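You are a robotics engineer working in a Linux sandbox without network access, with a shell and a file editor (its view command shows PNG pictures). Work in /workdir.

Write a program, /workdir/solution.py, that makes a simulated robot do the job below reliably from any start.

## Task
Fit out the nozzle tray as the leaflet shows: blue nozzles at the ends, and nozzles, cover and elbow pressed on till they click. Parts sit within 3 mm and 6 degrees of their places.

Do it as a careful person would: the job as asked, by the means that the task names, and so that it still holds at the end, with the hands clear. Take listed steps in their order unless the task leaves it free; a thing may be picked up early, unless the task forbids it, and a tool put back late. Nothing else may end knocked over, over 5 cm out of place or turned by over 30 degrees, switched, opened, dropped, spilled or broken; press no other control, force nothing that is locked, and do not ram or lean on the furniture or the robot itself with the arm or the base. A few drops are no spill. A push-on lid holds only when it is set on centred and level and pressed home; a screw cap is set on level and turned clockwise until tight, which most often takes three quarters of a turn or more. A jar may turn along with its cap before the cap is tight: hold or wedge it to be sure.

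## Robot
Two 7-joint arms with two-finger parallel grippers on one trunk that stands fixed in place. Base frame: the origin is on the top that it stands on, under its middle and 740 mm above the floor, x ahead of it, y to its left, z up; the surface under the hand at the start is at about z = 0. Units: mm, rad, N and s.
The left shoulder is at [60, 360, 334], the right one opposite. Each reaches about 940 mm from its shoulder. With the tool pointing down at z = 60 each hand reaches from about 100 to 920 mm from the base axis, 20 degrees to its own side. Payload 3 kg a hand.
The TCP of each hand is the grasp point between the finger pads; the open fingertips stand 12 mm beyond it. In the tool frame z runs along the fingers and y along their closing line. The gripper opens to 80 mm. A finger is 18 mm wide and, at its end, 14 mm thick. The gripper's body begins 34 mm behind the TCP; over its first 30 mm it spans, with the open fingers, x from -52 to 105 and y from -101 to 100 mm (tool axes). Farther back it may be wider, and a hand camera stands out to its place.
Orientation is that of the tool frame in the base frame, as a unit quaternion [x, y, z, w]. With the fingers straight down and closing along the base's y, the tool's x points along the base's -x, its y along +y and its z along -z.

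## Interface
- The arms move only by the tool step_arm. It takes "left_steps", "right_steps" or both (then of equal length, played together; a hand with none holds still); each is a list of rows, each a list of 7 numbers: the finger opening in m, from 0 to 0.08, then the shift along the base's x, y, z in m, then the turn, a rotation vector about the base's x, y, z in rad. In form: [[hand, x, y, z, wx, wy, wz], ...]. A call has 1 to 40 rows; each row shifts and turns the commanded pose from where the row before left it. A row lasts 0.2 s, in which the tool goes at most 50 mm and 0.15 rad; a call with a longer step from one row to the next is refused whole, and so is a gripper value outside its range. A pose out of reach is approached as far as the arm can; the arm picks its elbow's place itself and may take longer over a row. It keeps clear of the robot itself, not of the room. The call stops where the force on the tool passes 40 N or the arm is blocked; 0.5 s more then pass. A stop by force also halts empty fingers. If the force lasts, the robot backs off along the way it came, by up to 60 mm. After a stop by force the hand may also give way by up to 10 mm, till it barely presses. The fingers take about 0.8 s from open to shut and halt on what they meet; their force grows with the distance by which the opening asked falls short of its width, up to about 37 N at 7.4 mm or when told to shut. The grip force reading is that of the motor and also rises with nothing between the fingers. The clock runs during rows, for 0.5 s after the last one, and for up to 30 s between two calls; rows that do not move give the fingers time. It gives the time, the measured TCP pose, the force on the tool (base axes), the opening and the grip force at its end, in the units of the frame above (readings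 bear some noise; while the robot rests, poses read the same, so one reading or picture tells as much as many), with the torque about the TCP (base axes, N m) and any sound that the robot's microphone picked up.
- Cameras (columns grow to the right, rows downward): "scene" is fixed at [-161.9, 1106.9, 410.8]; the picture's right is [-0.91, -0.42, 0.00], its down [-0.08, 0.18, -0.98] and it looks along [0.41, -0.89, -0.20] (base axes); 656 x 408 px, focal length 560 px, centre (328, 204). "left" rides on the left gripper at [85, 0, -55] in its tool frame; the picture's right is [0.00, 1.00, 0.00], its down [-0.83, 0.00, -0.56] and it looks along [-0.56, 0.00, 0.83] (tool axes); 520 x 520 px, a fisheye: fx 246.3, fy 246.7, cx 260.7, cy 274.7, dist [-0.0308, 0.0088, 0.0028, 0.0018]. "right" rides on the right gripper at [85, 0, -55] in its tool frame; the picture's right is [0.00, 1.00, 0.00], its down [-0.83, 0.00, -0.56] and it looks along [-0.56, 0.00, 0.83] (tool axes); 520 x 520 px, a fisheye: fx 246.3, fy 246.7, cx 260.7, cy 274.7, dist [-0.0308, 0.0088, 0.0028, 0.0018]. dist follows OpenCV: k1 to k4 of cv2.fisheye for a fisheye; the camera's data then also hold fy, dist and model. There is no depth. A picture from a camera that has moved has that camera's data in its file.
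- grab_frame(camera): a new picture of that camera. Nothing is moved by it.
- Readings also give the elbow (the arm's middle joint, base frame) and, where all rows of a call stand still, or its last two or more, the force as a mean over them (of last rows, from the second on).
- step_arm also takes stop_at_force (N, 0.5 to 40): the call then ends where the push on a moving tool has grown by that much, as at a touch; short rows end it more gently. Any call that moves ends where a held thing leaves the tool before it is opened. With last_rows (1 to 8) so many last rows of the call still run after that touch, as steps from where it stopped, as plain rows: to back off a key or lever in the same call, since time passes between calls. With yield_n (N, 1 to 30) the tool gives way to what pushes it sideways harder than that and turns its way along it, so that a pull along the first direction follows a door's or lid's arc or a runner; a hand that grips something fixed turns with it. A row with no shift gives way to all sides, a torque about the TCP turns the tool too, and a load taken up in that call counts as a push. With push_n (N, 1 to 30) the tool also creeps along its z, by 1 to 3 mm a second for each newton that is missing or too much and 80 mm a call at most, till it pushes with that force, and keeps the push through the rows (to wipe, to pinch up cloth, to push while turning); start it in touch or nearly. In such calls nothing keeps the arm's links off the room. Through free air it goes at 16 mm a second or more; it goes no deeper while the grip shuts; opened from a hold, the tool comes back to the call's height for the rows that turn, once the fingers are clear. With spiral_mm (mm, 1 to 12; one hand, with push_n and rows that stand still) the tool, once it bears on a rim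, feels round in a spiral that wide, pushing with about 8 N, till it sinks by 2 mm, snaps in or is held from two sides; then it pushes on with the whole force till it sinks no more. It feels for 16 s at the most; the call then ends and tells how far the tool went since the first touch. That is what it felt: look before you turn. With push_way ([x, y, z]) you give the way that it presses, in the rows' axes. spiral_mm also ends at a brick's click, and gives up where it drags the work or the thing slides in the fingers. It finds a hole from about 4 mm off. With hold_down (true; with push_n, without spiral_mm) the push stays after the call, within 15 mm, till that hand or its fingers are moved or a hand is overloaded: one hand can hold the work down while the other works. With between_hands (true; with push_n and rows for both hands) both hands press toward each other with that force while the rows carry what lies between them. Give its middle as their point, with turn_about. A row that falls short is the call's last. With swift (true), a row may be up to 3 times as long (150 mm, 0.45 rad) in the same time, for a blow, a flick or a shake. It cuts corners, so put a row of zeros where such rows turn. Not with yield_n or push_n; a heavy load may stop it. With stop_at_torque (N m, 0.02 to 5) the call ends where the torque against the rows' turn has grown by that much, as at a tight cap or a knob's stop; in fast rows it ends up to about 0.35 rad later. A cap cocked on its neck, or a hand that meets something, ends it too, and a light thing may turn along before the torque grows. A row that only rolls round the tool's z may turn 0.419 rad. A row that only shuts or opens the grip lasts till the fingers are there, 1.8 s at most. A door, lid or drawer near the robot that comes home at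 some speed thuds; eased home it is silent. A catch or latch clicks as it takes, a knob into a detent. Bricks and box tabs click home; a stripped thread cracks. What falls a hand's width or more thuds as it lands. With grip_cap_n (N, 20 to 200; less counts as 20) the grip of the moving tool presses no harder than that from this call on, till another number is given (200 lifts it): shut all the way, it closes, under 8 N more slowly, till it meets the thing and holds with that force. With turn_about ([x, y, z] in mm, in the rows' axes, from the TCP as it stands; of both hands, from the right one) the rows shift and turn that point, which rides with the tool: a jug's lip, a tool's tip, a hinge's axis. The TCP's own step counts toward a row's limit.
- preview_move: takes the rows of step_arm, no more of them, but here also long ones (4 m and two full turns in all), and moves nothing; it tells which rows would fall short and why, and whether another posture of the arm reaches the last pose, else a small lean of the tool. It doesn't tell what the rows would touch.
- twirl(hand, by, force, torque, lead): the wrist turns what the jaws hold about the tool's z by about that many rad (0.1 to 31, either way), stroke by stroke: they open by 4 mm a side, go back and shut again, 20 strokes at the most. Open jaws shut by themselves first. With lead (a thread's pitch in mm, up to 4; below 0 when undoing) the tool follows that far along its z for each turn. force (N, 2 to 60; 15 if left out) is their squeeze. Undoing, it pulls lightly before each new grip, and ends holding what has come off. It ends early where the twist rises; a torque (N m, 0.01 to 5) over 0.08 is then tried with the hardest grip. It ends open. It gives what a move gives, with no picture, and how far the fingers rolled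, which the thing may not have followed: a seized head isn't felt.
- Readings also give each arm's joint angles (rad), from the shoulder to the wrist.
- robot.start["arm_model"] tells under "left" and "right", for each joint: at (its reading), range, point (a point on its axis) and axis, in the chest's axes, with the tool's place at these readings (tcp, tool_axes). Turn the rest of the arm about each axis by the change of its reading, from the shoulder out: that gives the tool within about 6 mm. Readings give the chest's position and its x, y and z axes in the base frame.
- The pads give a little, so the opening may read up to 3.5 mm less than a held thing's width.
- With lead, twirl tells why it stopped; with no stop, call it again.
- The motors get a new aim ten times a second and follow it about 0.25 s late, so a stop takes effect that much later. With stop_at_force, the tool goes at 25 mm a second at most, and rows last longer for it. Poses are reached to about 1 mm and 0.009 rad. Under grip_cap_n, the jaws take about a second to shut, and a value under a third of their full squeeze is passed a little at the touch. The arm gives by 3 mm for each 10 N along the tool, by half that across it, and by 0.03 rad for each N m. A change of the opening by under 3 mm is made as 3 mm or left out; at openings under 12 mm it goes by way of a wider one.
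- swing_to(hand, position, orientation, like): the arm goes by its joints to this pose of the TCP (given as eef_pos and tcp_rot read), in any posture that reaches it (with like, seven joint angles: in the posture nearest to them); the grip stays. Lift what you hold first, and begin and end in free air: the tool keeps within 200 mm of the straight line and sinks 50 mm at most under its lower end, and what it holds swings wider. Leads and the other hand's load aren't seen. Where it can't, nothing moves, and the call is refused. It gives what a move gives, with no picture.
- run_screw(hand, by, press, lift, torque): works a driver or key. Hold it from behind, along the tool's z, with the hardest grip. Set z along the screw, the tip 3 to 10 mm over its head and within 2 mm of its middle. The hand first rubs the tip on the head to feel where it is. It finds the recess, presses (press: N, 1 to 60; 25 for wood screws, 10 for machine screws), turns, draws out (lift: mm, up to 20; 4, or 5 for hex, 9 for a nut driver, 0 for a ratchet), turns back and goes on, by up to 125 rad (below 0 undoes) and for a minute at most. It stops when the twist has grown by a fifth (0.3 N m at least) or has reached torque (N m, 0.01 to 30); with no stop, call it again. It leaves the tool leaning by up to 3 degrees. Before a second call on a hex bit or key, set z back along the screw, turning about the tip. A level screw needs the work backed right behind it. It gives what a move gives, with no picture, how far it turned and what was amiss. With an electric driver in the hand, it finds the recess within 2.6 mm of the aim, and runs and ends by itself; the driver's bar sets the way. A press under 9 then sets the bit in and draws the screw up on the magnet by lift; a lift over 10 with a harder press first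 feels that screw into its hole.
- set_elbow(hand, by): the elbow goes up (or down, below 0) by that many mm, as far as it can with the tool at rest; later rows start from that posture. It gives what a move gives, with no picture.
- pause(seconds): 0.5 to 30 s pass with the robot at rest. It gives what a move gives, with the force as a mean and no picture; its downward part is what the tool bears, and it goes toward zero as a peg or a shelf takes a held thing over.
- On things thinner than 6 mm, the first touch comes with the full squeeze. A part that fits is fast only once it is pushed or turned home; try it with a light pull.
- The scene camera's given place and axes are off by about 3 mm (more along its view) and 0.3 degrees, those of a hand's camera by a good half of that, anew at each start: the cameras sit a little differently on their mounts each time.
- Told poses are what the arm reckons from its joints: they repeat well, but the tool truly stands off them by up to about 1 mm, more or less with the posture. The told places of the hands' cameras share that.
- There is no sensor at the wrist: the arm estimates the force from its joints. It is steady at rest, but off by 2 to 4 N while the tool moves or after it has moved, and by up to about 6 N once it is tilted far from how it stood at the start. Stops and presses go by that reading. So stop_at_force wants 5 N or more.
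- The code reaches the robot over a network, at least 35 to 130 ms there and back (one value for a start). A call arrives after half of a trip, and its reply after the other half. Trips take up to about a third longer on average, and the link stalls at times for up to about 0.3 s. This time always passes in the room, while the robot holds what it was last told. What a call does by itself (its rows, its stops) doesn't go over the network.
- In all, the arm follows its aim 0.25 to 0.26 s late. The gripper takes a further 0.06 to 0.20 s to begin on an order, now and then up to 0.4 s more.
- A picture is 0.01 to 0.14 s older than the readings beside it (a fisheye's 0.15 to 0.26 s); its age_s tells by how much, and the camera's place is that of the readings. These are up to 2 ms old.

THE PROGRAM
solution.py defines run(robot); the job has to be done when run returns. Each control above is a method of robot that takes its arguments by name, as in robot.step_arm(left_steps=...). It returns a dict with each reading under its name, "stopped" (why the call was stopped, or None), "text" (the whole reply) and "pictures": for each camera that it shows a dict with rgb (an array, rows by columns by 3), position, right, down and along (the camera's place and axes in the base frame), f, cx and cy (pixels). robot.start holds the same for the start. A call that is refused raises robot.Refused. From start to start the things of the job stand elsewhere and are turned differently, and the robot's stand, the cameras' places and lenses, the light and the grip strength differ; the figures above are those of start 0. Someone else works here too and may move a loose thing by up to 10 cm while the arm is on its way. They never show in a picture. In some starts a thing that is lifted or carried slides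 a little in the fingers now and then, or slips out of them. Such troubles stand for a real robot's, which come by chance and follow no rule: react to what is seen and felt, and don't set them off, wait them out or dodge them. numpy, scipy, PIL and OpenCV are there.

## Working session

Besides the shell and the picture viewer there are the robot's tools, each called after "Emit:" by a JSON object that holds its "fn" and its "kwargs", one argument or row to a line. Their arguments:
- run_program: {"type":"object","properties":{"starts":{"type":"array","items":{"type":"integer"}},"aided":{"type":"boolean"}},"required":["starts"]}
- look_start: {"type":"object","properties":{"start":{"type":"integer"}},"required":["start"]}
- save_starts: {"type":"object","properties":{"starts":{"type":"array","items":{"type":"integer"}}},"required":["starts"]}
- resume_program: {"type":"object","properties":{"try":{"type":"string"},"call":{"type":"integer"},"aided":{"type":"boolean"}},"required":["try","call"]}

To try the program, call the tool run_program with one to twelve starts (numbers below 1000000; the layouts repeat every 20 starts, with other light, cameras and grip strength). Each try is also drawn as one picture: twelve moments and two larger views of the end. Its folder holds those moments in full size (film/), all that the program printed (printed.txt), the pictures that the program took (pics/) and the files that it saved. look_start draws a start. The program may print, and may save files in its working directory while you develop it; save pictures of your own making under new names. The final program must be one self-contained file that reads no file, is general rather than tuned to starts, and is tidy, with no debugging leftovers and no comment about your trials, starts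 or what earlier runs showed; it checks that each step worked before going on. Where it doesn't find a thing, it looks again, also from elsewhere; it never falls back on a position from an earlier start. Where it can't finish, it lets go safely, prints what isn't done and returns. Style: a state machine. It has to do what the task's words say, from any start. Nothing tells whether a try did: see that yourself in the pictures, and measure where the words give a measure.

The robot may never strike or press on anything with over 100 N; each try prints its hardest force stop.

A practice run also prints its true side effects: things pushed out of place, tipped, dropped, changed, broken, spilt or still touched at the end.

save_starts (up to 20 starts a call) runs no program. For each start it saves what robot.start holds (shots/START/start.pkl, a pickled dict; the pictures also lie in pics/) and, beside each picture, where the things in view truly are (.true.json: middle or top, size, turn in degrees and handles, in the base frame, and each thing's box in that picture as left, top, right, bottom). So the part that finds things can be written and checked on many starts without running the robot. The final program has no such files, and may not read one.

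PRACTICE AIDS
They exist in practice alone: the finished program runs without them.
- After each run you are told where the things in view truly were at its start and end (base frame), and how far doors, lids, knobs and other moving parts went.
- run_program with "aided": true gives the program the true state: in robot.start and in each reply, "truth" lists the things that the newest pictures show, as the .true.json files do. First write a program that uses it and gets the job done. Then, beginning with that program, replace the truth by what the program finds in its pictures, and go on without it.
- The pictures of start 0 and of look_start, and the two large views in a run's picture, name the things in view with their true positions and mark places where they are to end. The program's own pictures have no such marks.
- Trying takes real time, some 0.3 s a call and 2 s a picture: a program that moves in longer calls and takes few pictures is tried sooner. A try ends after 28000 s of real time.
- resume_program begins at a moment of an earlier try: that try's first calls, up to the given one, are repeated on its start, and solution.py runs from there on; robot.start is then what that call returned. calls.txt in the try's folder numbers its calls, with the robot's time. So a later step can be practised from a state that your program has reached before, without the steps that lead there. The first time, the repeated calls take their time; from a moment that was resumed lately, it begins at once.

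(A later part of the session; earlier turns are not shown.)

```bash
cd /workdir; cat src/10_geometry.py src/20_models.py src/25_kit.py src/47_scene.py
```

```text
from collections import namedtuple
from contextlib import suppress
from functools import lru_cache, partial
from itertools import product

import cv2
import numpy as np
from scipy.spatial.transform import Rotation

# ---------------------------------------------------------------- frames (mm, rad; poses are 4 x 4 matrices)

EX, EY, EZ = np.eye(3)


def unit(v):
    v = np.asarray(v, float)
    return v / (np.linalg.norm(v, axis=-1, keepdims=True) + 1e-12)


def pose(p=(0, 0, 0), R=None):
    T = np.eye(4)
    T[:3, 3] = p
    if R is not None:
        T[:3, :3] = R
    return T


def shift(x=0.0, y=0.0, z=0.0):
    return pose((x, y, z))


def turn(axis, degrees):
    return pose(R=Rotation.from_rotvec(np.radians(degrees) * unit(axis)).as_matrix())


def twist(x):
    """The pose for a shift x[:3] and a rotation vector x[3:]."""
    return pose(x[:3], cv2.Rodrigues(np.array(x[3:], float))[0])


def inverse(T):
    return pose(-T[:3, :3].T @ T[:3, 3], T[:3, :3].T)


def apply(T, P):
    return np.asarray(P, float) @ T[:3, :3].T + T[:3, 3]


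def rotation_between(A, B):
    """The rotation vector, in the outer axes, that takes pose A to pose B."""
    return Rotation.from_matrix(B[:3, :3] @ A[:3, :3].T).as_rotvec()


def angle(a, b):
    return np.degrees(np.arccos(np.clip(unit(a) @ unit(b), -1, 1)))


def heading(v):
    return np.degrees(np.arctan2(v[1], v[0]))


def blend(A, B, s):
    R = Rotation.from_rotvec(s * rotation_between(A, B)).as_matrix() @ A[:3, :3]
    return pose(A[:3, 3] + s * (B[:3, 3] - A[:3, 3]), R)


def raised(T, by):
    return shift(z=by) @ T


def at_height(T, z):
    return raised(T, z - T[2, 3])


def level(T):
    return pose(T[:3, 3]) @ turn(EZ, heading(T[:3, 0]))


def wrap(degrees):
    return (degrees + 180) % 360 - 180


def across(axis):
    """Two unit vectors square to the axis and to each other."""
    u = unit(np.cross(axis, EX if abs(axis[0]) < 0.8 else EY))
    return u, np.cross(axis, u)


# ---------------------------------------------------------------- solids

class Line:
    """A straight edge."""

    def __init__(self, a, b):
        self.a, self.b = np.array(a, float), np.array(b, float)

    def edges(self, eye, step):
        n = max(2, int(np.linalg.norm(self.b - self.a) / step))
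        s = (np.arange(n)[:, None] + 0.5) / n
        return self.a + s * (self.b - self.a), np.tile(unit(self.b - self.a), (n, 1))


class Ring:
    """A round edge, such as the rim of a hole."""

    def __init__(self, centre, radius, axis=EZ):
        self.centre, self.radius, self.axis = np.array(centre, float), radius, unit(axis)

    def edges(self, eye, step):
        n = max(16, int(2 * np.pi * self.radius / step))
        a = np.arange(n)[:, None] * 2 * np.pi / n
        u, v = across(self.axis)
        return self.centre + self.radius * (np.cos(a) * u + np.sin(a) * v), np.cos(a) * v - np.sin(a) * u


class Rod:
    """A cylinder, or a cone's frustum, between two points; its rims may be rounded."""

    def __init__(self, a, b, ra, rb=None, fillet=0.0):
        self.a, self.b, self.fillet = np.array(a, float), np.array(b, float), fillet
        self.ra, self.rb = ra, ra if rb is None else rb
        self.length, self.axis = np.linalg.norm(self.b - self.a), unit(self.b - self.a)

    def distance(self, P):
        d = P - self.a
        h = d @ self.axis
        r = np.sqrt(np.maximum((d * d).sum(-1) - h * h, 0))
        slope = (self.rb - self.ra) / self.length
        dr = r - self.ra - slope * np.clip(h, 0, self.length) + self.fillet
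        dh = np.maximum(-h, h - self.length) + self.fillet
        distance = np.hypot(np.maximum(dr, 0), np.maximum(dh, 0)) + np.minimum(np.maximum(dr, dh), 0) - self.fillet
        if slope:
            foot = np.clip((h + slope * (r - self.ra)) / (1 + slope ** 2), 0, self.length)
            return np.minimum(distance, np.hypot(r - self.ra - slope * foot, h - foot))
        return distance

    def rim(self, centre, radius, outward, eye, step):
        """A rounded rim shows as its contour where it turns away from the eye, and by its shading elsewhere."""
        P, tangent = Ring(centre, radius, self.axis).edges(eye, step)
        radial = unit(P - centre)
        side, end = (radial * (eye - P)).sum(1, keepdims=True), (eye - P) @ outward[:, None]
        normal = unit(np.where(side * end < 0, abs(end) * radial + abs(side) * outward, radial + outward))
        return P + self.fillet * (normal - radial - outward), tangent

    def edges(self, eye, step):
        found = [self.rim(self.a, self.ra, -self.axis, eye, step), self.rim(self.b, self.rb, self.axis, eye, step)]
        d = eye - self.a
        h = d @ self.axis
        out = d - h * self.axis
        c = (self.ra + (self.rb - self.ra) * h / self.length) / (np.linalg.norm(out) + 1e-9)
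        if abs(c) < 0.95:
            for side in (1, -1):
                n = c * unit(out) + side * np.sqrt(1 - c * c) * np.cross(self.axis, unit(out))
                inset = self.fillet * self.axis
                found.append(Line(self.a + self.ra * n + inset, self.b + self.rb * n - inset).edges(eye, step))
        return np.vstack([p for p, _ in found]), np.vstack([t for _, t in found])

    def corners(self):
        return gather_edges([Ring(self.a, self.ra, self.axis), Ring(self.b, self.rb, self.axis)], None, 100)[0]

    def surface(self, step):
        levels = np.linspace(0, 1, int(np.ceil(self.length / step)) + 1)
        rings = [Ring(self.a + s * (self.b - self.a), self.ra + s * (self.rb - self.ra), self.axis) for s in levels]
        return np.vstack([gather_edges(rings, None, step)[0], self.a, self.b])


class Nut(Rod):
    """A level six-sided prism with a flat on top; its radius is that of the flats."""

    def spokes(self, first):
        return np.array([turn(self.axis, first + 60 * i)[:3, 2] for i in range(6)])

    def distance(self, P):
        h = (P - self.a) @ self.axis
        return np.maximum(((P - self.a) @ self.spokes(0).T).max(-1) - self.ra, np.maximum(-h, h - self.length))

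    def edges(self, eye, step):
        rim = self.spokes(30) * self.ra / np.cos(np.pi / 6)
        lines = [Line(end + rim[i - 1], end + rim[i]) for end in (self.a, self.b) for i in range(6)]
        return gather_edges(lines + [Line(self.a + r, self.b + r) for r in rim], eye, step)


class Box:
    """A block, square to the axes, between two corners."""

    def __init__(self, a, b):
        self.lo, self.hi = np.minimum(a, b).astype(float), np.maximum(a, b).astype(float)

    def distance(self, P):
        q = np.maximum(self.lo - P, P - self.hi)
        return np.linalg.norm(np.maximum(q, 0), axis=-1) + np.minimum(q.max(-1), 0)

    def edges(self, eye, step):
        """The contour of a flat block: on each side its lower edge if that side faces the eye, else its upper one."""
        lines = rectangle(*(self.hi - self.lo)[:2], self.hi[2], (self.lo + self.hi)[:2] / 2)
        for line in lines:
            if np.cross(line.b - line.a, EZ) @ (eye - line.a) > 0:
                line.a[2] = line.b[2] = self.lo[2]
        return gather_edges(lines, eye, step)

    def corners(self):
        return self.surface(1e6)

    def surface(self, step):
        ticks = [np.linspace(lo, hi, int(np.ceil((hi - lo) / step)) + 1) for lo, hi in zip(self.lo, self.hi)]
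        P = np.stack(np.meshgrid(*ticks), -1).reshape(-1, 3)
        return P[self.distance(P) > -1e-6]


def gather_edges(items, eye, step):
    parts = [item.edges(eye, step) for item in items]
    return np.vstack([p for p, _ in parts]), np.vstack([t for _, t in parts])


def rectangle(length, width, z, middle=(0, 0)):
    corners = [(middle[0] + sx * length / 2, middle[1] + sy * width / 2, z)
               for sx, sy in ((1, 1), (-1, 1), (-1, -1), (1, -1))]
    return [Line(corners[i - 1], corners[i]) for i in range(4)]


class Shape:
    """A thing's solids and the further edges (marks) by which it is seen, in its own frame."""

    def __init__(self, solids, marks=(), step=1.5):
        self.solids, self.step = solids, step
        self.drawn = [s for s in solids if isinstance(s, Rod)] + list(marks)
        self.corners = [s.corners() for s in solids]

    def distance(self, P):
        return np.min([s.distance(P) for s in self.solids], axis=0)

    def surface(self, step):
        return np.vstack([s.surface(step) for s in self.solids])

    def hides(self, P, eye, margin):
        """Which points cannot be seen from the eye because of this shape."""
        if not self.solids:
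            return np.zeros(len(P), bool)
        way = np.r_[0.6, 1.2, np.arange(2.0, 20), np.arange(20.0, 90, 2)]
        rays = P[:, None] + way[:, None] * unit(eye - P)[:, None]
        return self.distance(rays).min(1) < margin

    def outline(self, eye):
        """Points and tangents of the edges that show from the eye."""
        P, tangent = gather_edges(self.drawn, eye, self.step)
        seen = ~self.hides(P, eye, -0.12)
        return P[seen], tangent[seen]


class Group:
    """Shapes that move as one, each with its pose."""

    def __init__(self, members):
        self.members = members

    def outline(self, eye):
        points, tangents = [], []
        for i, (shape, T) in enumerate(self.members):
            P, tangent = shape.outline(apply(inverse(T), eye))
            seen = ~hidden(apply(T, P), eye, self.members[:i] + self.members[i + 1:], -0.12)
            points.append(apply(T, P[seen]))
            tangents.append(tangent[seen] @ T[:3, :3].T)
        return np.vstack(points), np.vstack(tangents)


def hidden(P, eye, blockers, margin):
    """Which points cannot be seen from the eye because of any of the blockers, a list of (shape, pose)."""
    mask = np.zeros(len(P), bool)
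    for shape, T in blockers:
        mask |= shape.hides(apply(inverse(T), P), apply(inverse(T), eye), margin)
    return mask

# ---------------------------------------------------------------- the gripper, in its tool frame

TIP = 12.0


def fingers(gap):
    solids = []
    for side in (1, -1):
        for half_width, inner, outer, z0, z1 in ((9, 0, 14.5, -5.5, TIP), (9.5, 8, 18, -10, -5.5),
                                                 (10, 11, 21.5, -15, -10), (10.5, 13, 26.5, -34, -15)):
            solids.append(Box((-half_width, side * (gap / 2 + inner), z0), (half_width, side * (gap / 2 + outer), z1)))
    return solids


HAND_BODY = [Box((-21, -101, -50), (21, 101, -34)), Box((-27, -102, -65), (27, 102, -50)),
             Box((-32, -102, -102), (32, 102, -65)), Box((-52, -23, -82), (-20, 23, -39)),
             Rod((0, 0, -100), (0, 0, -215), 47), Box((-36, 0, -150), (36, 90, -108))]
HAND_ENDS = [(0, 102, -65), (0, -102, -65), (107, 0, -60)]
HAND_CAMERA = [Box((70, -18, -82), (107, 18, -42)), Box((30, -8, -95), (80, 8, -60))]


def hand_shape(gap):
    return Shape(fingers(gap) + HAND_BODY + HAND_CAMERA)


@lru_cache(None)
def hand_points(gap):
    return np.vstack([Shape(fingers(gap)).surface(3.5), Shape(HAND_BODY + HAND_CAMERA).surface(14)])


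def pointing_down(p, yaw):
    """The tool upright at p; at yaw 0 its camera is on the robot's side."""
    return pose(p) @ turn(EZ, yaw) @ turn(EY, 180)


def pad_marks(gap):
    """The edges of the two black finger pads, as the hand's own camera sees them."""
    marks = []
    for side in (1, -1):
        for a, b in (((8.75, 9.35, -2.5), (8.75, 9.16, 9)), ((5, 8.3, -5.5), (-6, 8.3, -5.5)),
                     ((8.75, 3.5, 12.44), (8.75, 7.5, 12.44)), ((-8.75, 3, -5.5), (-8.75, 7, -5.5))):
            marks.append(Line(*[(x, side * (gap / 2 + y), z) for x, y, z in (a, b)]))
    return Shape([], marks, step=0.7)

# ---------------------------------------------------------------- the kit
# The kit's frame lies on the table under the tray's middle; x runs along the tray to the robot's right.

HOLES = (-124, -80, -36, 36, 80, 124)
BOARD_TOP, TRAY_FLOOR, LINER_TOP, RIM, COVER_TOP, BOSS_TOP = 12, 30, 34, 58, 62, 77

TRAY = Shape([Box((-150, -31, BOARD_TOP), (150, 31, TRAY_FLOOR))]
             + [Box((-150, s * 28, TRAY_FLOOR), (150, s * 31, RIM)) for s in (1, -1)]
             + [Box((s * 147, -31, TRAY_FLOOR), (s * 150, 31, RIM)) for s in (1, -1)],
             rectangle(300, 62, RIM) + rectangle(294, 56, RIM), step=4)
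TRAY_HOLES = [Ring((x, 0, TRAY_FLOOR), 4.1) for x in HOLES]
BOARD = Box((-380, -75, -5), (380, 245, BOARD_TOP))
LABEL = Box((-61, -71, BOARD_TOP - 1), (61, -57, BOARD_TOP))
RACK, STAND = Box((-335, 77, 0), (-65, 103, 25)), Box((215, 70, 0), (245, 100, 25))
RAILS = [Box((x - 4, 155, 0), (x + 4, 225, 20)) for x in (-290, -90)]
CLAMPS = ([Box((x - 15, s * 31, 0), (x + 15, s * 44, 32)) for x in (-125, 0, 125) for s in (1, -1)]
          + [Box((s * 150, -20, 0), (s * 163, 20, 32)) for s in (1, -1)])
SOCKETS = [(-310 + 44 * i, 90) for i in range(6)] + [(230, 85)] + [(x, 0) for x in HOLES]
FIXTURES = Shape(TRAY.solids + [RACK, STAND] + RAILS + CLAMPS)
KIT = Shape(FIXTURES.solids + [BOARD],
            rectangle(300, 62, RIM) + [Ring((x, y, 25), 4.5) for x, y in SOCKETS[:6]]
            + rectangle(760, 320, BOARD_TOP, (0, 85)), step=6)

LEAFLET_WIDTH, LEAFLET_HEIGHT, LEAFLET_LEAN = 420, 297, 27
LEAFLET = Shape([Box((-LEAFLET_WIDTH / 2, 0, 0), (LEAFLET_WIDTH / 2, 120, LEAFLET_HEIGHT))])

# Each part has its origin on its axis, in the face by which it bears on its seat or, for the plates, in the top face.
NOZZLE = Shape([Rod((0, 0, 0), (0, 0, 18), 8, fillet=0.6), Rod((0, 0, -12), (0, 0, 4), 4, fillet=1.7)],
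               [Ring((0, 0, 18), 2.75)], step=1)
CONE = Shape([Rod((0, 0, 0), (0, 0, 16), 14), Rod((0, 0, 16), (0, 0, 22), 14, 0.5)], [Ring((0, 0, 0), 7.3)])
ELBOW = Shape([Rod((0, 0, 0), (0, 0, 21.8), 8.9), Rod((0, 0, 21.8), (0, 0, 24), 8.9, 7.2),
               Rod((0, 0, -12), (0, 0, 4), 5.85, fillet=1.8), Rod((0, 0, 15.5), (21, 0, 15.5), 5.5),
               Nut((20.2, 0, 15.5), (28.8, 0, 15.5), 6.4)], step=1)
LINER_PLATE, COVER_PLATE = Box((-146, -27, -4), (146, 27, 0)), Box((-150, -31, -4), (150, 31, 0))
LINER = Shape([LINER_PLATE, Rod((0, 0, 0), (0, 0, 16), 6.8)], [LINER_PLATE] + [Ring((x, 0, 0), 5) for x in HOLES], 3)
COVER = Shape([COVER_PLATE, Box((-146, -27.5, -10), (146, 27.5, -4)), Rod((0, 0, 0), (0, 0, 15), 12)],
              [COVER_PLATE, Ring((0, 0, 15), 6.3)], 3)


class Kind:
    """A sort of thing.

    paint: the materials it looks like.
    width: how wide it is across its axis or, for a plate, across its length.
    rests: the ways it can rest on level ground, each a pose with the turns about the vertical worth trying.
    turns: the turns about its own axis that leave it the same.
    top, sides: where on its axis it is gripped from its top and from its side, each with its width there.
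    """

    def __init__(self, name, shape, paint, width, rests, turns, top=None, sides=()):
        self.name, self.shape, self.paint, self.width, self.rests = name, shape, paint, width, rests
        self.turns, self.top, self.sides = turns, top, sides
        self.plate = width > 50
        self.least_area = 5000 if self.plate else 0.3 * width ** 2
        self.points = shape.surface(5 if self.plate else 2.5)

    def grounded(self, T, z=0.0):
        """Pose T with its middle over the origin and its lowest point at height z."""
        P = apply(T, self.points)
        return shift(*-P.mean(0)[:2], z - P[:, 2].min()) @ T

    def misfit(self, T, seat):
        """How far the thing at pose T stands out of the space that it takes up in its seat."""
        return self.shape.distance(apply(inverse(seat) @ T, self.points)).max()

    def leanings(self, near):
        """Like rests, the ways it may lean or stand on its head after a fall; a plate lies much like pose near."""
        if self.plate:
            yaws = heading(near[:3, 0]) + np.array([-3, 0, 3])
            slopes = product(range(-20, 21, 5), range(-36, 37, 18), (-10, 0, 12, 26, 44))
            return [(self.grounded(turn(EY, pitch) @ turn(EX, roll), z), yaws) for pitch, roll, z in slopes]
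        rolls = range(0, 360, 45) if len(self.turns) == 1 else [0]
        return [(self.grounded(turn(EY, tilt) @ turn(EZ, roll)), ROUND)
                for tilt, roll in product((0, 30, 50, 70, 90, 110, 133, 156, 180), rolls)]

    def top_grips(self, lean=0):
        """The tool's poses, in the thing's frame, in which it is held for fitting."""
        return [pointing_down((0, 0, self.top[0]), yaw + 90 * self.plate) @ turn(EY, lean) for yaw in (0, 180)]


def lying(height, middle, roll=0):
    return shift(z=height) @ turn(EY, 90) @ turn(EZ, 90 + roll) @ shift(*np.negative(middle))


ROUND, HALF_ROUND = range(0, 360, 15), range(-180, 0, 3)
WHITE_NOZZLE, BLUE_NOZZLE = (
    Kind(name, NOZZLE, paint, 16, [(lying(8, (0, 0, 6)), ROUND), (shift(), [0])], ROUND, (20, 16), [(-12, 8), (-3, 16)])
    for name, paint in (("white nozzle", {"white": 1, "cover": 0.7}), ("blue nozzle", {"blue": 1})))
SPLASH_CONE = Kind("cone", CONE, {"red": 1}, 28, [(shift(), [0]), (lying(14, (0, 0, 9)), ROUND)], ROUND,
                   (20.5, 28), [(0, 28), (4, 28), (8, 28), (12, 28)])
FEED_ELBOW = Kind("elbow", ELBOW, {"brass": 1}, 18,
                  [(lying(9, (5, 0, 11), 5), ROUND), (lying(9, (5, 0, 11), 175), ROUND), (shift(), ROUND)], [0],
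                  (22, 18), [(-11.5, 12), (-2, 18)])
TRAY_LINER = Kind("liner", LINER, {"liner": 1}, 54, [(shift(z=z), HALF_ROUND) for z in (4, 12, 22, 50)], [0, 180],
                  (16, 13.6))
TRAY_COVER = Kind("cover", COVER, {"cover": 1, "white": 0.5}, 62, [(shift(z=z), HALF_ROUND) for z in (10, 52)],
                  [0, 180], (16, 24))
EMPTY_TRAY = Kind("tray", Shape(TRAY.solids, TRAY.drawn + TRAY_HOLES, 4), {}, 62, [], [0, 180])
PARTS = (TRAY_LINER, TRAY_COVER, SPLASH_CONE, FEED_ELBOW, BLUE_NOZZLE, WHITE_NOZZLE)
LEVELS = {EMPTY_TRAY: 0, TRAY_LINER: LINER_TOP, TRAY_COVER: COVER_TOP}

# The leaflet's steps: the part, what holds it, its seat there, how deep it goes in, how near its seat it has
# surely passed the last rim, whether it clicks, and how far the hand may lean and still open there.
Step = namedtuple("Step", "kind base seat depth caught clicks lean", defaults=[28])
STEPS = ([Step(TRAY_LINER, EMPTY_TRAY, shift(z=LINER_TOP), RIM - TRAY_FLOOR, 4, False)]
         + [Step(WHITE_NOZZLE, EMPTY_TRAY, shift(x, 0, LINER_TOP), 12, 6.3, True) for x in HOLES[1:-1]]
         + [Step(BLUE_NOZZLE, EMPTY_TRAY, shift(x, 0, LINER_TOP), 12, 6.3, True) for x in (HOLES[0], HOLES[-1])]
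         + [Step(SPLASH_CONE, TRAY_LINER, shift(), 16, 2.5, False, 9),
            Step(TRAY_COVER, EMPTY_TRAY, shift(z=COVER_TOP), 6, 3.5, True),
            Step(FEED_ELBOW, TRAY_COVER, shift(z=BOSS_TOP - COVER_TOP), 12, 5, True)])

# ---------------------------------------------------------------- what stands where

SURE = 0.64


class Scene:
    """The kit, the leaflet, the loose parts, those that are fitted, and the kinds of which one may have fallen."""

    def __init__(self):
        self.kit, self.leaflet, self.tray, self.loose, self.fitted = None, None, None, [], []
        self.fallen = set()

    def set_up(self, views):
        self.kit = find_kit(views)
        if self.kit is not None:
            self.leaflet, self.tray = find_leaflet(views, self.kit), Thing(EMPTY_TRAY, self.kit)

    def grounds(self, without=None):
        """The level faces that a thing can rest on, as (box, pose)."""
        faces = [(box, self.kit) for box in (BOARD, RACK, STAND, TRAY.solids[0])]
        plates = [t for t in self.loose + self.fitted if t.kind.plate and t.kind is not without]
        return faces + [(t.kind.shape.solids[0], t.T) for t in plates]

    def ground(self, p, without=None):
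        heights = [0.0]
        for box, T in self.grounds(without):
            q = apply(inverse(T), p)
            if np.all((box.lo < q)[:2] & (q < box.hi)[:2]):
                heights.append(apply(T, (q[0], q[1], box.hi[2]))[2])
        return max(heights)

    def resting_poses(self, plan, kind, pixel, rests):
        """How a thing seen at the pixel could rest: on the lowest ground that this line of sight allows."""
        poses = []
        for rest, yaws in rests:
            height = apply(rest, kind.points.mean(0))[2]
            if kind.plate:
                p = plan.point(pixel, BOARD_TOP + height)
                places = [p - height * EZ] if p[2] > self.ground(p, kind) else []
            elif apply(rest, kind.points)[:, 2].min() < -2:
                sockets = [apply(self.kit, (x, y, 0)) for x, y in SOCKETS]
                places = [p + self.ground(p) * EZ for p in sockets]
                places = [p for p in places if np.linalg.norm(plan.pixels(p + height * EZ) - pixel) < 14]
            else:
                z = 0.0
                while self.ground(plan.point(pixel, z + height)) > z + 1.5:
                    z += 1
                places = [plan.point(pixel, z + height) - height * EZ]
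                places[0][2] = max(self.ground(places[0]), z - 2) if z else 0.0
            poses += [pose(p) @ turn(EZ, yaw) @ rest for p in places for yaw in yaws]
        return poses

    def blockers(self, *without):
        """What can hide a thing's edges."""
        things = [(t.kind.shape, t.T) for t in [self.tray] + self.fitted if t not in without]
        return things + [(Shape([RACK, STAND]), self.kit)]

    def assembly(self):
        """The tray with all that is fitted, in the kit's frame."""
        parts = [(step.kind.shape, raised(step.seat, LEVELS[step.base])) for step in STEPS[:len(self.fitted)]]
        return Group([(EMPTY_TRAY.shape, pose())] + parts)

    def taken(self, plan, kind):
        """The pixels that belong to something else than a loose thing of this kind."""
        taken = ~plan.valid
        if self.leaflet is not None:
            eye, P = apply(inverse(self.leaflet), plan.view.eye), apply(inverse(self.leaflet), plan.points)
            crossing = eye[0] + (P[..., 0] - eye[0]) * eye[1] / np.minimum(eye[1] - P[..., 1], -1e-6)
            taken |= (P[..., 1] > -1) & (np.abs(crossing) < LEAFLET_WIDTH / 2 + 25)
        if kind.plate:
            known = [] if kind in self.fallen else [(TRAY, self.kit)]
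        else:
            known = [(Shape([LABEL]), self.kit)] + [(t.kind.shape, t.T) for t in self.fitted if not t.kind.plate]
            known += [(Shape(t.kind.shape.solids[-1:]), t.T) for t in self.loose + self.fitted if t.kind.plate]
        for shape, T in known:
            taken |= cv2.dilate(plan.silhouette(shape, T).astype(np.uint8), disc(5)).astype(bool)
        return taken

    def base(self, step):
        return next(t for t in [self.tray] + self.fitted if t.kind is step.base)

    def place(self, kind):
        """Where the tray, the liner or the cover belongs."""
        return raised(self.kit, LEVELS[kind])

    def seat(self, step):
        return self.place(step.base) @ step.seat

    def in_tray(self, T, above=0):
        """Whether a pose lies within the tray's walls, or at most so far above them."""
        return bool(np.all(np.abs(apply(inverse(self.kit), T[:3, 3])) < (150, 31, RIM + above)))

    def spacing(self, P, without=None):
        """How far each point is from all that stands on the board and the table."""
        solids = [(FIXTURES, self.kit)] + [(t.kind.shape, t.T) for t in self.loose + self.fitted if t is not without]
        solids += [(LEAFLET, self.leaflet)] if self.leaflet is not None else []
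        return np.min([shape.distance(apply(inverse(T), P)) for shape, T in solids], axis=0)

    def over_ground(self, P):
        return np.minimum(P[..., 2], BOARD.distance(apply(inverse(self.kit), P)))

    def room(self, tool, gap, without=None):
        """How near the hand comes to anything; its height over the ground counts 2 mm more."""
        P = apply(tool, hand_points(round(gap)))
        return min(self.spacing(P, without).min(), self.over_ground(P + 2 * EZ).min())

    def update(self, plan, kinds=PARTS):
        """Take in a plan: forget the loose things that it leaves in doubt, and note those that it shows."""
        view = plan.view
        for kind in kinds:
            like = plan.likeness(kind)
            for old in [t for t in self.loose if t.kind is kind and t.shows_from(view.tool)]:
                doubtful = old.score < SURE or plan.mean_inside(like, kind.shape, old.T) < 0.2
                if doubtful and angle(view.eye - old.middle, EZ) < 40:
                    self.loose.remove(old)
            for new in self.find(plan, kind, like):
                same = self.same_as(new)
                firm = [(t.kind.shape, t.T) for t in self.loose + self.fitted if t.kind.plate and t not in same]
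                firm += [(FIXTURES, self.kit)] + ([(LEAFLET, self.leaflet)] if self.leaflet is not None else [])
                free = all(shape.distance(apply(inverse(T), new.middle)) > 1 - 4 * kind.plate for shape, T in firm)
                better = all(new.merit > t.merit - (0 if t.view is view else 0.1) for t in same)
                if free and better and new.shows_from(view.tool, 0.75 if kind.plate and kind in self.fallen else 0.9):
                    self.note(new)

    def find(self, plan, kind, like):
        """The loose things of a kind in a plan. A plate that fell into its place is in shade, and told by its edges."""
        if sum(t.kind is kind for t in self.fitted) == sum(step.kind is kind for step in STEPS):
            return []
        sights = [(plan.view, self.blockers() + own_hand(plan.view))]
        if kind.plate and kind in self.fallen and plan.mean_inside(like, kind.shape, self.place(kind)) > 0.25:
            fit = fit_edges(kind.shape, self.place(kind), sights, (1.5, 1.5, 1, 0.3, 0.3, 0.5))
            if fit.support > 0.6:
                return [Thing(kind, fit.T, plan.view, (1 + fit.support) / 2)]
        return find_things(plan, kind, like * ~self.taken(plan, kind), partial(self.resting_poses, plan, kind),
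                           sights, kind in self.fallen)

    def same_as(self, new):
        reach = 150 if new.kind.plate else 14
        return [t for t in self.loose if t.kind is new.kind and np.linalg.norm(t.middle - new.middle) < reach]

    def note(self, new):
        self.loose = [t for t in self.loose if t not in self.same_as(new)] + [new]
```

```bash
cd /workdir; cat src/50_arm.py src/55_plan.py
```

```text
# ---------------------------------------------------------------- the arms

ROW_SHIFT, ROW_TURN = 45.0, 0.14
REACH = (296, 778)
ROLL_SPAN = 156
TRAVEL_HEIGHT = 122.0
# A swing by the joints may stray far from its line; from this height the hand clears the leaflet wherever it goes.
SWING_HEIGHT = 430.0
GIVE = 0.3
SCATTER = np.r_[0.8, 0.8, 0.8, 0.006, 0.006, 0.006]


class Trouble(Exception):
    """A step did not go as planned."""


def rows_between(A, B, step=ROW_SHIFT):
    return max(np.linalg.norm((B - A)[:3, 3]) / step, np.linalg.norm(rotation_between(A, B)) / ROW_TURN)


def lean_of(T):
    """The rotation vector by which the tool leans out of the upright."""
    return unit(np.cross(-EZ, T[:3, 2])) * np.radians(angle(-EZ, T[:3, 2]))


def yaw_of(T):
    return heading(-Rotation.from_rotvec(-lean_of(T)).apply(T[:3, 0]))


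def upright(T):
    return pointing_down(T[:3, 3], yaw_of(T))


class Arm:
    """One arm with its gripper and camera. Poses are kept in the frame in which its camera's place is told."""

    def __init__(self, robot, side, readings):
        self.robot, self.side, self.readings = robot, side, readings
        self.sign = 1 if side == "left" else -1
        self.shoulder = np.array([60.0, self.sign * 360.0, 334.0])
        self.home = pointing_down((330, self.sign * 600, SWING_HEIGHT), 0)
        self.opening, self.mount, self.biases, self.unreached = 80.0, None, [], []
        self.clicks = 0
        self.aim = self.take(robot.start).tool

    @property
    def gap(self):
        return self.readings[self.side + "_finger_gap"]

    @property
    def bias(self):
        return np.median(self.biases[-5:], axis=0)

    @property
    def measured(self):
        return pose(self.readings[self.side + "_eef_pos"] + self.bias,
                    Rotation.from_quat(self.readings[self.side + "_tcp_rot"]).as_matrix())

    def take(self, reply):
        view = View(reply["pictures"][self.side], self.gap)
        if self.mount is None and self.gap > 70:
            self.mount = calibrate_mount(view)
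        if self.mount is not None:
            view.set_mount(self.mount)
        self.biases.append(view.tool[:3, 3] - self.readings[self.side + "_eef_pos"])
        return view

    def look(self):
        return self.take(self.robot.grab_frame(camera=self.side))

    def polar(self, T):
        """A pose as azimuth, radius, height, roll and lean about the shoulder, where the roll has no jump."""
        d = T[:3, 3] - self.shoulder
        roll = wrap(yaw_of(T) - heading(d) + 45 * self.sign)
        return np.r_[heading(d), np.hypot(*d[:2]), T[2, 3], roll, lean_of(T)[:2]]

    def from_polar(self, q):
        azimuth, radius, z, roll = q[:4]
        p = self.shoulder + radius * turn(EZ, azimuth)[:3, 0]
        return twist([p[0], p[1], z, q[4], q[5], 0]) @ pointing_down((0, 0, 0), roll + azimuth - 45 * self.sign)

    def stretch(self, p):
        """0 where the wrist stands easily over p, growing toward the arm's limits, and infinite beyond them."""
        radius = np.hypot(*(p - self.shoulder)[:2])
        return max(0, REACH[0] + 45 - radius, radius - REACH[1] + 25) / 15 if REACH[0] <= radius <= REACH[1] else np.inf

    def strain(self, T):
        """The same for a pose, with the wrist's roll and the nearness of the other arm's foot."""
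        roll = abs(self.polar(T)[3])
        off_other_arm = np.hypot(*(apply(T, HAND_ENDS) - self.shoulder * (1, -1, 1)).T[:2]).min()
        unreached = any(rows_between(T, at_height(U, T[2, 3]), 15) < 2 for U in self.unreached)
        if roll > ROLL_SPAN or off_other_arm < 118 or unreached:
            return np.inf
        wrist = self.stretch(apply(T, (0, 0, -200))) + roll / 400 + max(0, roll - 125) / 15
        return wrist + max(0, 145 - off_other_arm) / 20

    def crossing(self, T):
        """The strain of a pose, and more where the wrist comes so near the other arm's shoulder that it may be halted."""
        apart = np.hypot(*(apply(T, (0, 0, -200)) - self.shoulder * (1, -1, 1))[:2])
        return self.strain(T) + max(0, 270 - apart) / 4

    def reaches(self, T):
        return self.strain(T) < np.inf

    def follow(self, path, opening=None, **options):
        """Run through the poses, one a row. A stop or a row that falls short ends it and is told in the reply."""
        self.opening = self.opening if opening is None else min(opening, 80.0)
        for first in range(0, len(path), 40):
            poses = [self.aim] + path[first:first + 40]
            rows = [[self.opening / 1000, *(B[:3, 3] - A[:3, 3]) / 1000, *rotation_between(A, B)]
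                    for A, B in zip(poses, poses[1:])]
            reply = self.robot.step_arm(**{self.side + "_steps": np.array(rows).tolist()}, **options)
            self.readings.update(reply)
            self.aim = poses[-1]
            self.clicks += any(sound in str(reply.get("heard")) for sound in ("snap", "click"))
            reply["halted"] = reply["stopped"] or ("out of reach" if "out of reach" in reply["text"] else None)
            if reply["halted"] == "out of reach":
                self.unreached.append(path[-1])
            if reply["halted"] and "row's line" in reply["halted"]:
                way = unit(poses[-1][:3, 3] - poses[0][:3, 3])
                self.aim = pose(way * (way @ (self.measured - poses[-1])[:3, 3])) @ poses[-1]
            elif reply["halted"]:
                self.aim = self.measured
            if reply["halted"]:
                break
        return reply

    def line(self, goal, step=ROW_SHIFT, start=None):
        start = self.aim if start is None else start
        n = int(np.ceil(rows_between(start, goal, step) - 1e-6))
        return [blend(start, goal, (i + 1) / n) for i in range(n)]

    def sweep(self, start, goal):
        """A straight way that keeps off the shoulder, with the wrist rolling the way its joint allows."""
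        a, b = self.polar(start), self.polar(goal)

        def at(s):
            q, d = a + s * (b - a), blend(start, goal, s)[:3, 3] - self.shoulder
            return self.from_polar([heading(d), max(np.hypot(*d[:2]), min(q[1], REACH[0] + 15)), *q[2:]])

        n = 1
        while True:
            path = [at(s) for s in np.linspace(0, 1, n + 1)]
            longest = max(rows_between(A, B) for A, B in zip(path, path[1:]))
            if longest <= 1:
                return path[1:]
            n = int(n * longest) + 1

    def settle(self):
        """Bring the aim in line with the resting tool, but for the arm's scatter; tells how far apart they were."""
        miss = np.r_[(self.measured - self.aim)[:3, 3], rotation_between(self.aim, self.measured)]
        drift = twist(miss - 0.7 * np.clip(miss, -SCATTER, SCATTER))
        self.aim = pose(self.aim[:3, 3] + drift[:3, 3], drift[:3, :3] @ self.aim[:3, :3])
        return np.linalg.norm(miss[:3])

    def slide(self, path, opening=None, **options):
        """Follow a path, maybe in light touch with something, and rest at its end; if out of reach, go back along it."""
        way = [self.aim] + path
        halted = self.follow(path + way[-1:], opening, **options)["halted"]
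        if halted == "out of reach":
            back = way[:max(1, np.argmin([rows_between(self.aim, T) for T in way]))][::-1]
            self.follow(self.line(back[0]) + back[1:] + back[-1:])
        if halted:
            raise Trouble(f"the {self.side} arm was halted: {halted}")

    def go(self, path, opening=None):
        """Follow a path through free air and make sure that its end is reached."""
        goal = path[-1] if path else self.aim
        for _ in range(2):
            self.slide(path, opening)
            if self.settle() < 2.5:
                return
            path = self.line(goal)
        self.unreached.append(goal)
        raise Trouble(f"the {self.side} arm falls short")

    def move(self, goal, opening=None, step=ROW_SHIFT):
        self.go(self.line(goal, step), opening)

    def travel(self, goal, opening=None, limit=np.inf):
        """Rise, draw back behind the limit in x, swing round the shoulder, and come forward and down on the goal."""
        high = [at_height(T, max(T[2, 3], TRAVEL_HEIGHT)) for T in (self.aim, goal)]
        back = [shift(min(0, limit + 0.5 * (T[2, 3] - TRAVEL_HEIGHT) - T[0, 3])) @ T for T in high]
        self.go(self.line(high[0]) + self.line(back[0], start=high[0]) + self.sweep(*back)
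                + self.line(high[1], start=back[1]) + self.line(goal, start=high[1]), opening)

    @property
    def at_home(self):
        return rows_between(self.aim, self.home) < 0.2

    @property
    def askew(self):
        """Whether the upper arm or the forearm has rolled far out of the plain posture."""
        return np.abs(self.readings[self.side + "_joint angles"])[[2, 4]].max() > 1.15

    def swing(self, goal, like=None):
        """Go by the joints, through free air, into a posture like the given one; by default the plain one."""
        azimuth, _, _, roll = self.polar(goal)[:4]
        plain = [np.radians(-self.sign * azimuth), 0, 0, 2.4, 0, 0.9, np.radians(self.sign * roll - 45)]
        reply = self.robot.swing_to(hand=self.side, position=(goal[:3, 3] - self.bias).tolist(), like=like or plain,
                                    orientation=Rotation.from_matrix(goal[:3, :3]).as_quat().tolist())
        self.readings.update(reply)
        self.aim = self.measured if reply["stopped"] else goal
        if reply["stopped"]:
            raise Trouble(f"the {self.side} arm was halted: {reply['stopped']}")

    def raise_elbow(self):
        self.readings.update(self.robot.set_elbow(hand=self.side, by=200))

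    def wringing(self, rise, degrees):
        """Four poses that rise by that much while the tool turns to and fro."""
        return [raised(self.aim, rise * i / 4) @ turn(EZ, degrees * way) for i, way in enumerate((1, 0, -1, 0), 1)]

    def feel(self, goal, force=8, step=2):
        """Go slowly toward the goal and stop at a touch; tells how far short of it the tool is."""
        reply = self.follow(self.line(goal, step) + [goal], stop_at_force=force)
        miss = (self.measured - goal)[:3, 3]
        touched = reply["halted"] or unit(miss) @ reply[self.side + "_ft_force"] > 5
        if reply["halted"] == "out of reach" or not touched and np.linalg.norm(miss) > 5:
            self.unreached.append(goal)
            raise Trouble(f"the {self.side} arm falls short")
        return np.linalg.norm(miss) if touched else 0.0

    def push(self, force, lowest, wring=0.0, skid=np.inf):
        """Press down by steps, wringing to and fro by some degrees, then ease off.

        It ends at a click, at that force, at that lowest height, or where the tool skids so far without sinking.
        """
        pressing, clicks, start = 0.0, self.clicks, self.measured
        for _ in range(16):
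            moved = (self.measured - start)[:3, 3]
            skidded = np.hypot(*moved[:2]) + moved[2] > skid
            if self.clicks > clicks or pressing > force or self.measured[2, 3] < lowest or skidded:
                break
            reply = self.follow(self.wringing(-2, wring))
            pressing = reply[self.side + "_ft_force"][2]
            if reply["halted"]:
                break
        self.follow([raised(self.aim, GIVE * max(0, pressing - 4))])

    def grip(self, opening):
        self.follow([self.aim], opening)
        return self.gap

# ---------------------------------------------------------------- choosing grips and poses by their cost

RELEASE = 4.5
HAND_OVER_COST, LAY_DOWN_COST = 1.0, 7.0
MIDDLE = np.array([410.0, 0.0, 135.0])

Choice = namedtuple("Choice", "cost pose")
Way = namedtuple("Way", "cost tool width makeshift")
Grip = namedtuple("Grip", "cost arm tool opening width makeshift room")
NO_CHOICE, NO_GRIP = Choice(np.inf, None), Grip(np.inf, None, None, 0, 0, False, -np.inf)


def cheapest(choices):
    return min(choices, key=lambda choice: choice.cost, default=NO_CHOICE)


def tightness(room):
    return 3 * max(0.0, 3.5 - room)


def tipped(hold):
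    """The attitude nearest to lying in which a lean of the tool can bring a held part."""
    leant = (pointing_down((0, 0, 0), 0) @ turn(EY, lean) @ hold for lean in range(-48, 21, 4))
    return min(leant, key=lambda T: abs(T[2, 2]))


def ways_to_take(thing):
    """The ways to take a thing from above by its top or square to its axis; at a pinch, above that axis."""
    kind, T = thing.kind, thing.T
    if thing.upright:
        if angle(T[:3, 2], EZ) < 6:
            T = level(T)
        for yaw, lean in product([t for t in kind.turns if t < 180], (0, 15, -15)):
            for grip in kind.top_grips(lean):
                yield Way(abs(lean) / 3, T @ turn(EZ, yaw) @ grip, kind.top[1], False)
        return
    yaw, deep = heading(T[:3, 2]), kind.width / 2 - 2
    for (along, width), flip, lean, bite in product(kind.sides, (0, 180), (0, 15, -15, -30), (deep, 0.6 * deep)):
        tool = pointing_down(apply(T, (0, 0, along)), yaw + flip) @ turn(EY, lean) @ shift(z=bite - TIP)
        yield Way(abs(lean) / 15 + (bite < deep) + (width == kind.width), tool, width, False)
    for (along, width), flip, high in product(kind.sides, (0, 180), (0.12, 0.24)):
        tool = pointing_down(apply(T, (0, 0, along)) + (high * width + TIP) * EZ, yaw + flip)
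        if width == kind.width:
            yield Way(LAY_DOWN_COST + 2 + 15 * high, tool, width - 8 * high, True)


def ways_to_pinch(thing):
    """Makeshift ways to shift a lying thing: the pads meet two of its outermost points that face each other."""
    P = apply(thing.T, thing.kind.shape.surface(1.2))
    for yaw, lean, clearance, x in product(range(0, 180, 10), (0, 15, -15, 30, -30), (2, 5), np.arange(-20, 20.1, 2.5)):
        spot = (*thing.middle[:2], P[:, 2].min() + clearance + abs(lean) / 6)
        tips = pointing_down(spot, yaw) @ shift(x) @ turn(EY, lean)
        Q = apply(inverse(tips), P)
        between = Q[(np.abs(Q[:, 0]) < 10.5) & (Q[:, 2] < 0.5)]
        well_in = between[(np.abs(between[:, 0]) < 6.5) & (between[:, 2] < -2)]
        if len(well_in):
            low, high = between[:, 1].min(), between[:, 1].max()
            one, other = well_in[well_in[:, 1] < low + 0.25], well_in[well_in[:, 1] > high - 0.25]
            slant = np.linalg.norm((one[:, None] - other)[..., ::2], axis=-1).min(initial=np.inf) / (high - low + 0.1)
            if slant < 0.4:
                cost = LAY_DOWN_COST + 6 * slant + abs(x) / 6 + clearance / 5 + abs(lean) / 8
                for flip in (0, 180):
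                    yield Way(cost, tips @ shift(0, (low + high) / 2, -TIP) @ turn(EZ, flip), high - low, True)


class Planner:
    """Chooses how to take, pass on, lay down and fit a part. A hold is a part's pose in its holder's tool frame."""

    def __init__(self, scene, arms):
        self.scene, self.arms = scene, arms
        self.chance = np.random.default_rng(0)

    def other(self, arm):
        return self.arms[self.arms[0] is arm]

    def picking(self, step, thing, variety=0.0):
        """The best grip on a thing, counting what has to follow from it; variety brings other grips into play."""
        ways = [*ways_to_take(thing), *([] if thing.upright or thing.kind.plate else ways_to_pinch(thing))]
        ways = [way._replace(cost=way.cost + variety * self.chance.random()) for way in ways]
        best = NO_GRIP
        for way, (margin, extra) in product(sorted(ways, key=lambda way: way.cost), ((12, 0), (7, 1))):
            costs = [(way.cost + extra + arm.crossing(way.tool), arm) for arm in self.arms]
            if min(cost for cost, _ in costs) < best.cost:
                room = min(self.scene.room(way.tool, way.width + margin),
                           self.scene.room(way.tool, way.width + 2, thing) + 2)
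                for cost, arm in costs:
                    cost += tightness(room)
                    if cost < best.cost:
                        cost += self.sequel(step, thing, arm, way)
                    grip = Grip(cost, arm, way.tool, way.width + margin, way.width, way.makeshift, room)
                    best = cheapest([best, grip])
        return best

    def sequel(self, step, thing, arm, way):
        """What it costs to go on from a grip: by fitting, by a hand-over or by laying the thing down."""
        hold = inverse(way.tool) @ thing.T
        if thing.upside_down:
            return LAY_DOWN_COST * (not way.makeshift) + 10 * abs(tipped(hold)[2, 2])
        if way.makeshift or thing.kind is not step.kind:
            return LAY_DOWN_COST * (not way.makeshift)
        return min(cheapest(self.seatings(step, arm, hold)).cost, self.taking(step, arm, hold, way.width).cost,
                   LAY_DOWN_COST)

    def seatings(self, step, arm, hold, fine=False):
        """The turns about the seat's axis in which this arm can fit the part; a long one is better not swung round."""
        if angle(hold[:3, 2], -EZ) < step.lean:
            for yaw in range(0, 360, 5) if fine and step.kind.turns == ROUND else step.kind.turns:
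                strain = arm.strain(self.scene.seat(step) @ turn(EZ, yaw) @ inverse(hold))
                if strain < np.inf:
                    yield Choice(strain + step.kind.plate * yaw / 200, turn(EZ, yaw))

    def fitting(self, step, arm, hold):
        """Of those turns, the one that leaves the fingers most room to open and the camera a sight of the seat."""
        seat, choices = self.scene.seat(step), []
        for cost, turned in self.seatings(step, arm, hold, fine=True):
            tool = seat @ turned @ inverse(hold)
            spot, eye = apply(inverse(self.scene.kit), [seat[:3, 3], raised(tool @ MOUNT, 12)[:3, 3]])
            room = self.scene.room(tool, step.kind.top[1] + RELEASE)
            cost += tightness(room) / 3 + 3 * (room < 0)
            choices.append(Choice(cost + 0.4 * TRAY.hides(spot[None] + EZ, eye, 0)[0], turned))
        return cheapest(choices)

    @staticmethod
    def meeting(giver, hold):
        """Where the giver holds a part out, with its top toward the other arm and half upright."""
        lean = angle(hold[:3, 2], -EZ) - 45
        return pointing_down(MIDDLE + 60 * giver.sign * EY, -90 * giver.sign) @ turn(EY, -lean)

    def taking(self, step, giver, hold, width):
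        """The top grip in which the other hand best takes the part over."""
        choices, taker = [], self.other(giver)
        if hold[0, 2] < -0.7 and angle(hold[:3, 2], -EZ) < 112:
            for grip in step.kind.top_grips():
                room = hand_shape(width).distance(apply(hold @ grip, hand_points(step.kind.top[1] + 12))).min()
                if room > 1.5:
                    cost = HAND_OVER_COST + abs(yaw_of(self.meeting(giver, hold) @ hold @ grip)) / 600
                    cost += tightness(room) + cheapest(self.seatings(step, taker, inverse(grip))).cost
                    choices.append(Choice(cost, grip))
        return cheapest(choices)

    def laying(self, thing, arm, hold):
        """A free place on the board, handy for both arms, for a part: as it rested, or else on its side."""
        kit, kind, choices = self.scene.kit, thing.kind, []
        rest = level(thing.T) if kind.plate else thing.T
        if thing.upside_down or angle((rest @ inverse(hold))[:3, 2], -EZ) > 35:
            rest = tipped(hold)
        rest = kind.grounded(rest, BOARD_TOP)
        outline = apply(rest, kind.points[::3])
        wanted = 12 if kind.plate else 32
        spots = apply(kit, [(x, y, 0) for x in range(-320, 321, 20) for y in range(70, 211, 20)])
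        for spot, yaw in product(spots[self.scene.spacing(spots + 20 * EZ) > wanted / 2 + 8], ROUND):
            T = pose(spot) @ turn(EZ, yaw) @ rest
            cost = np.linalg.norm((spot - MIDDLE)[:2]) / 100 + min(30, sum(a.stretch(spot) for a in self.arms))
            if angle(T[:3, 2], EZ) > 45:
                cost += max(0, abs(heading(T[:3, 2])) - 30) / 10
            choices.append(Choice(cost, T))
        best = NO_CHOICE
        for cost, T in sorted(choices, key=lambda choice: choice.cost):
            if cost >= best.cost:
                break
            P = apply(T @ inverse(rest), outline)
            inner = apply(inverse(kit), P)
            if np.all((BOARD.lo + 12 < inner)[:, :2] & (inner < BOARD.hi - 12)[:, :2]):
                cost += arm.crossing(T @ inverse(hold))
                if cost < best.cost:
                    cost += max(0, wanted - self.scene.spacing(P).min()) * 8 / wanted
                    best = cheapest([best, Choice(cost + tightness(self.scene.room(T @ inverse(hold), 45)), T)])
        return best

    def raking(self, thing, arm, room):
        """Where to set the shut fingertips on a thing, and how to drag them so that it gains room for a grip."""
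        scene, P = self.scene, apply(thing.T, thing.kind.points)
        top = P[P[:, 2] > P[:, 2].max() - 1].mean(0)
        ways = [way for way in ways_to_take(thing) if way.cost <= 1]
        tools = [pointing_down(top + (TIP + 2) * EZ, yaw) @ shift(x) for yaw, x in product(range(0, 360, 30), (0, 5))]
        choices = []
        for yaw, length in product(range(0, 360, 30), (8, 16)):
            drag = pose(length * turn(EZ, yaw)[:3, 0])
            if min(scene.spacing(P + 2 * EZ + s * drag[:3, 3], thing).min() for s in (0.3, 0.6, 1)) > -1:
                gain = min(5, max(scene.room(drag @ way.tool, way.width + 12, thing) for way in ways)) - room
                for tool in tools if gain > 1 else []:
                    if min(scene.room(T, 0) for T in (tool, drag @ tool)) > 0.5:
                        choices.append(Choice(arm.strain(tool) / 3 + self.chance.random() - gain, (tool, drag)))
        return cheapest(choices)

    def tray_grip(self, arm):
        """A grip across the whole tray, above its clamps."""
        tools = [self.scene.kit @ pointing_down((x, 0, RIM), yaw) for x in range(-120, 121, 40) for yaw in (0, 180)]
        return min(tools, key=lambda tool: arm.strain(tool) + tightness(self.scene.room(tool, 80)))

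    def viewing(self, arm, p, yaw, heights, thing=None):
        """A pose of the tool from which its camera looks down on point p and, if one is given, on all of a thing."""
        choices = []
        for z, turned, back in product(heights, range(-180, 180, 30), (60, 30, 0, 100)):
            T = pointing_down((p[0], p[1], z), yaw + turned) @ shift(-back)
            choices.append(Choice(abs(z - heights[0]) / 20 + abs(turned) / 45 + abs(60 - back) / 30 + arm.crossing(T), T))
        for choice in sorted(choices, key=lambda choice: choice.cost):
            if choice.cost < np.inf and (thing is None or thing.shows_from(choice.pose)):
                if self.scene.kit is None or self.scene.room(choice.pose, 80) > 12:
                    return choice
        return NO_CHOICE
```

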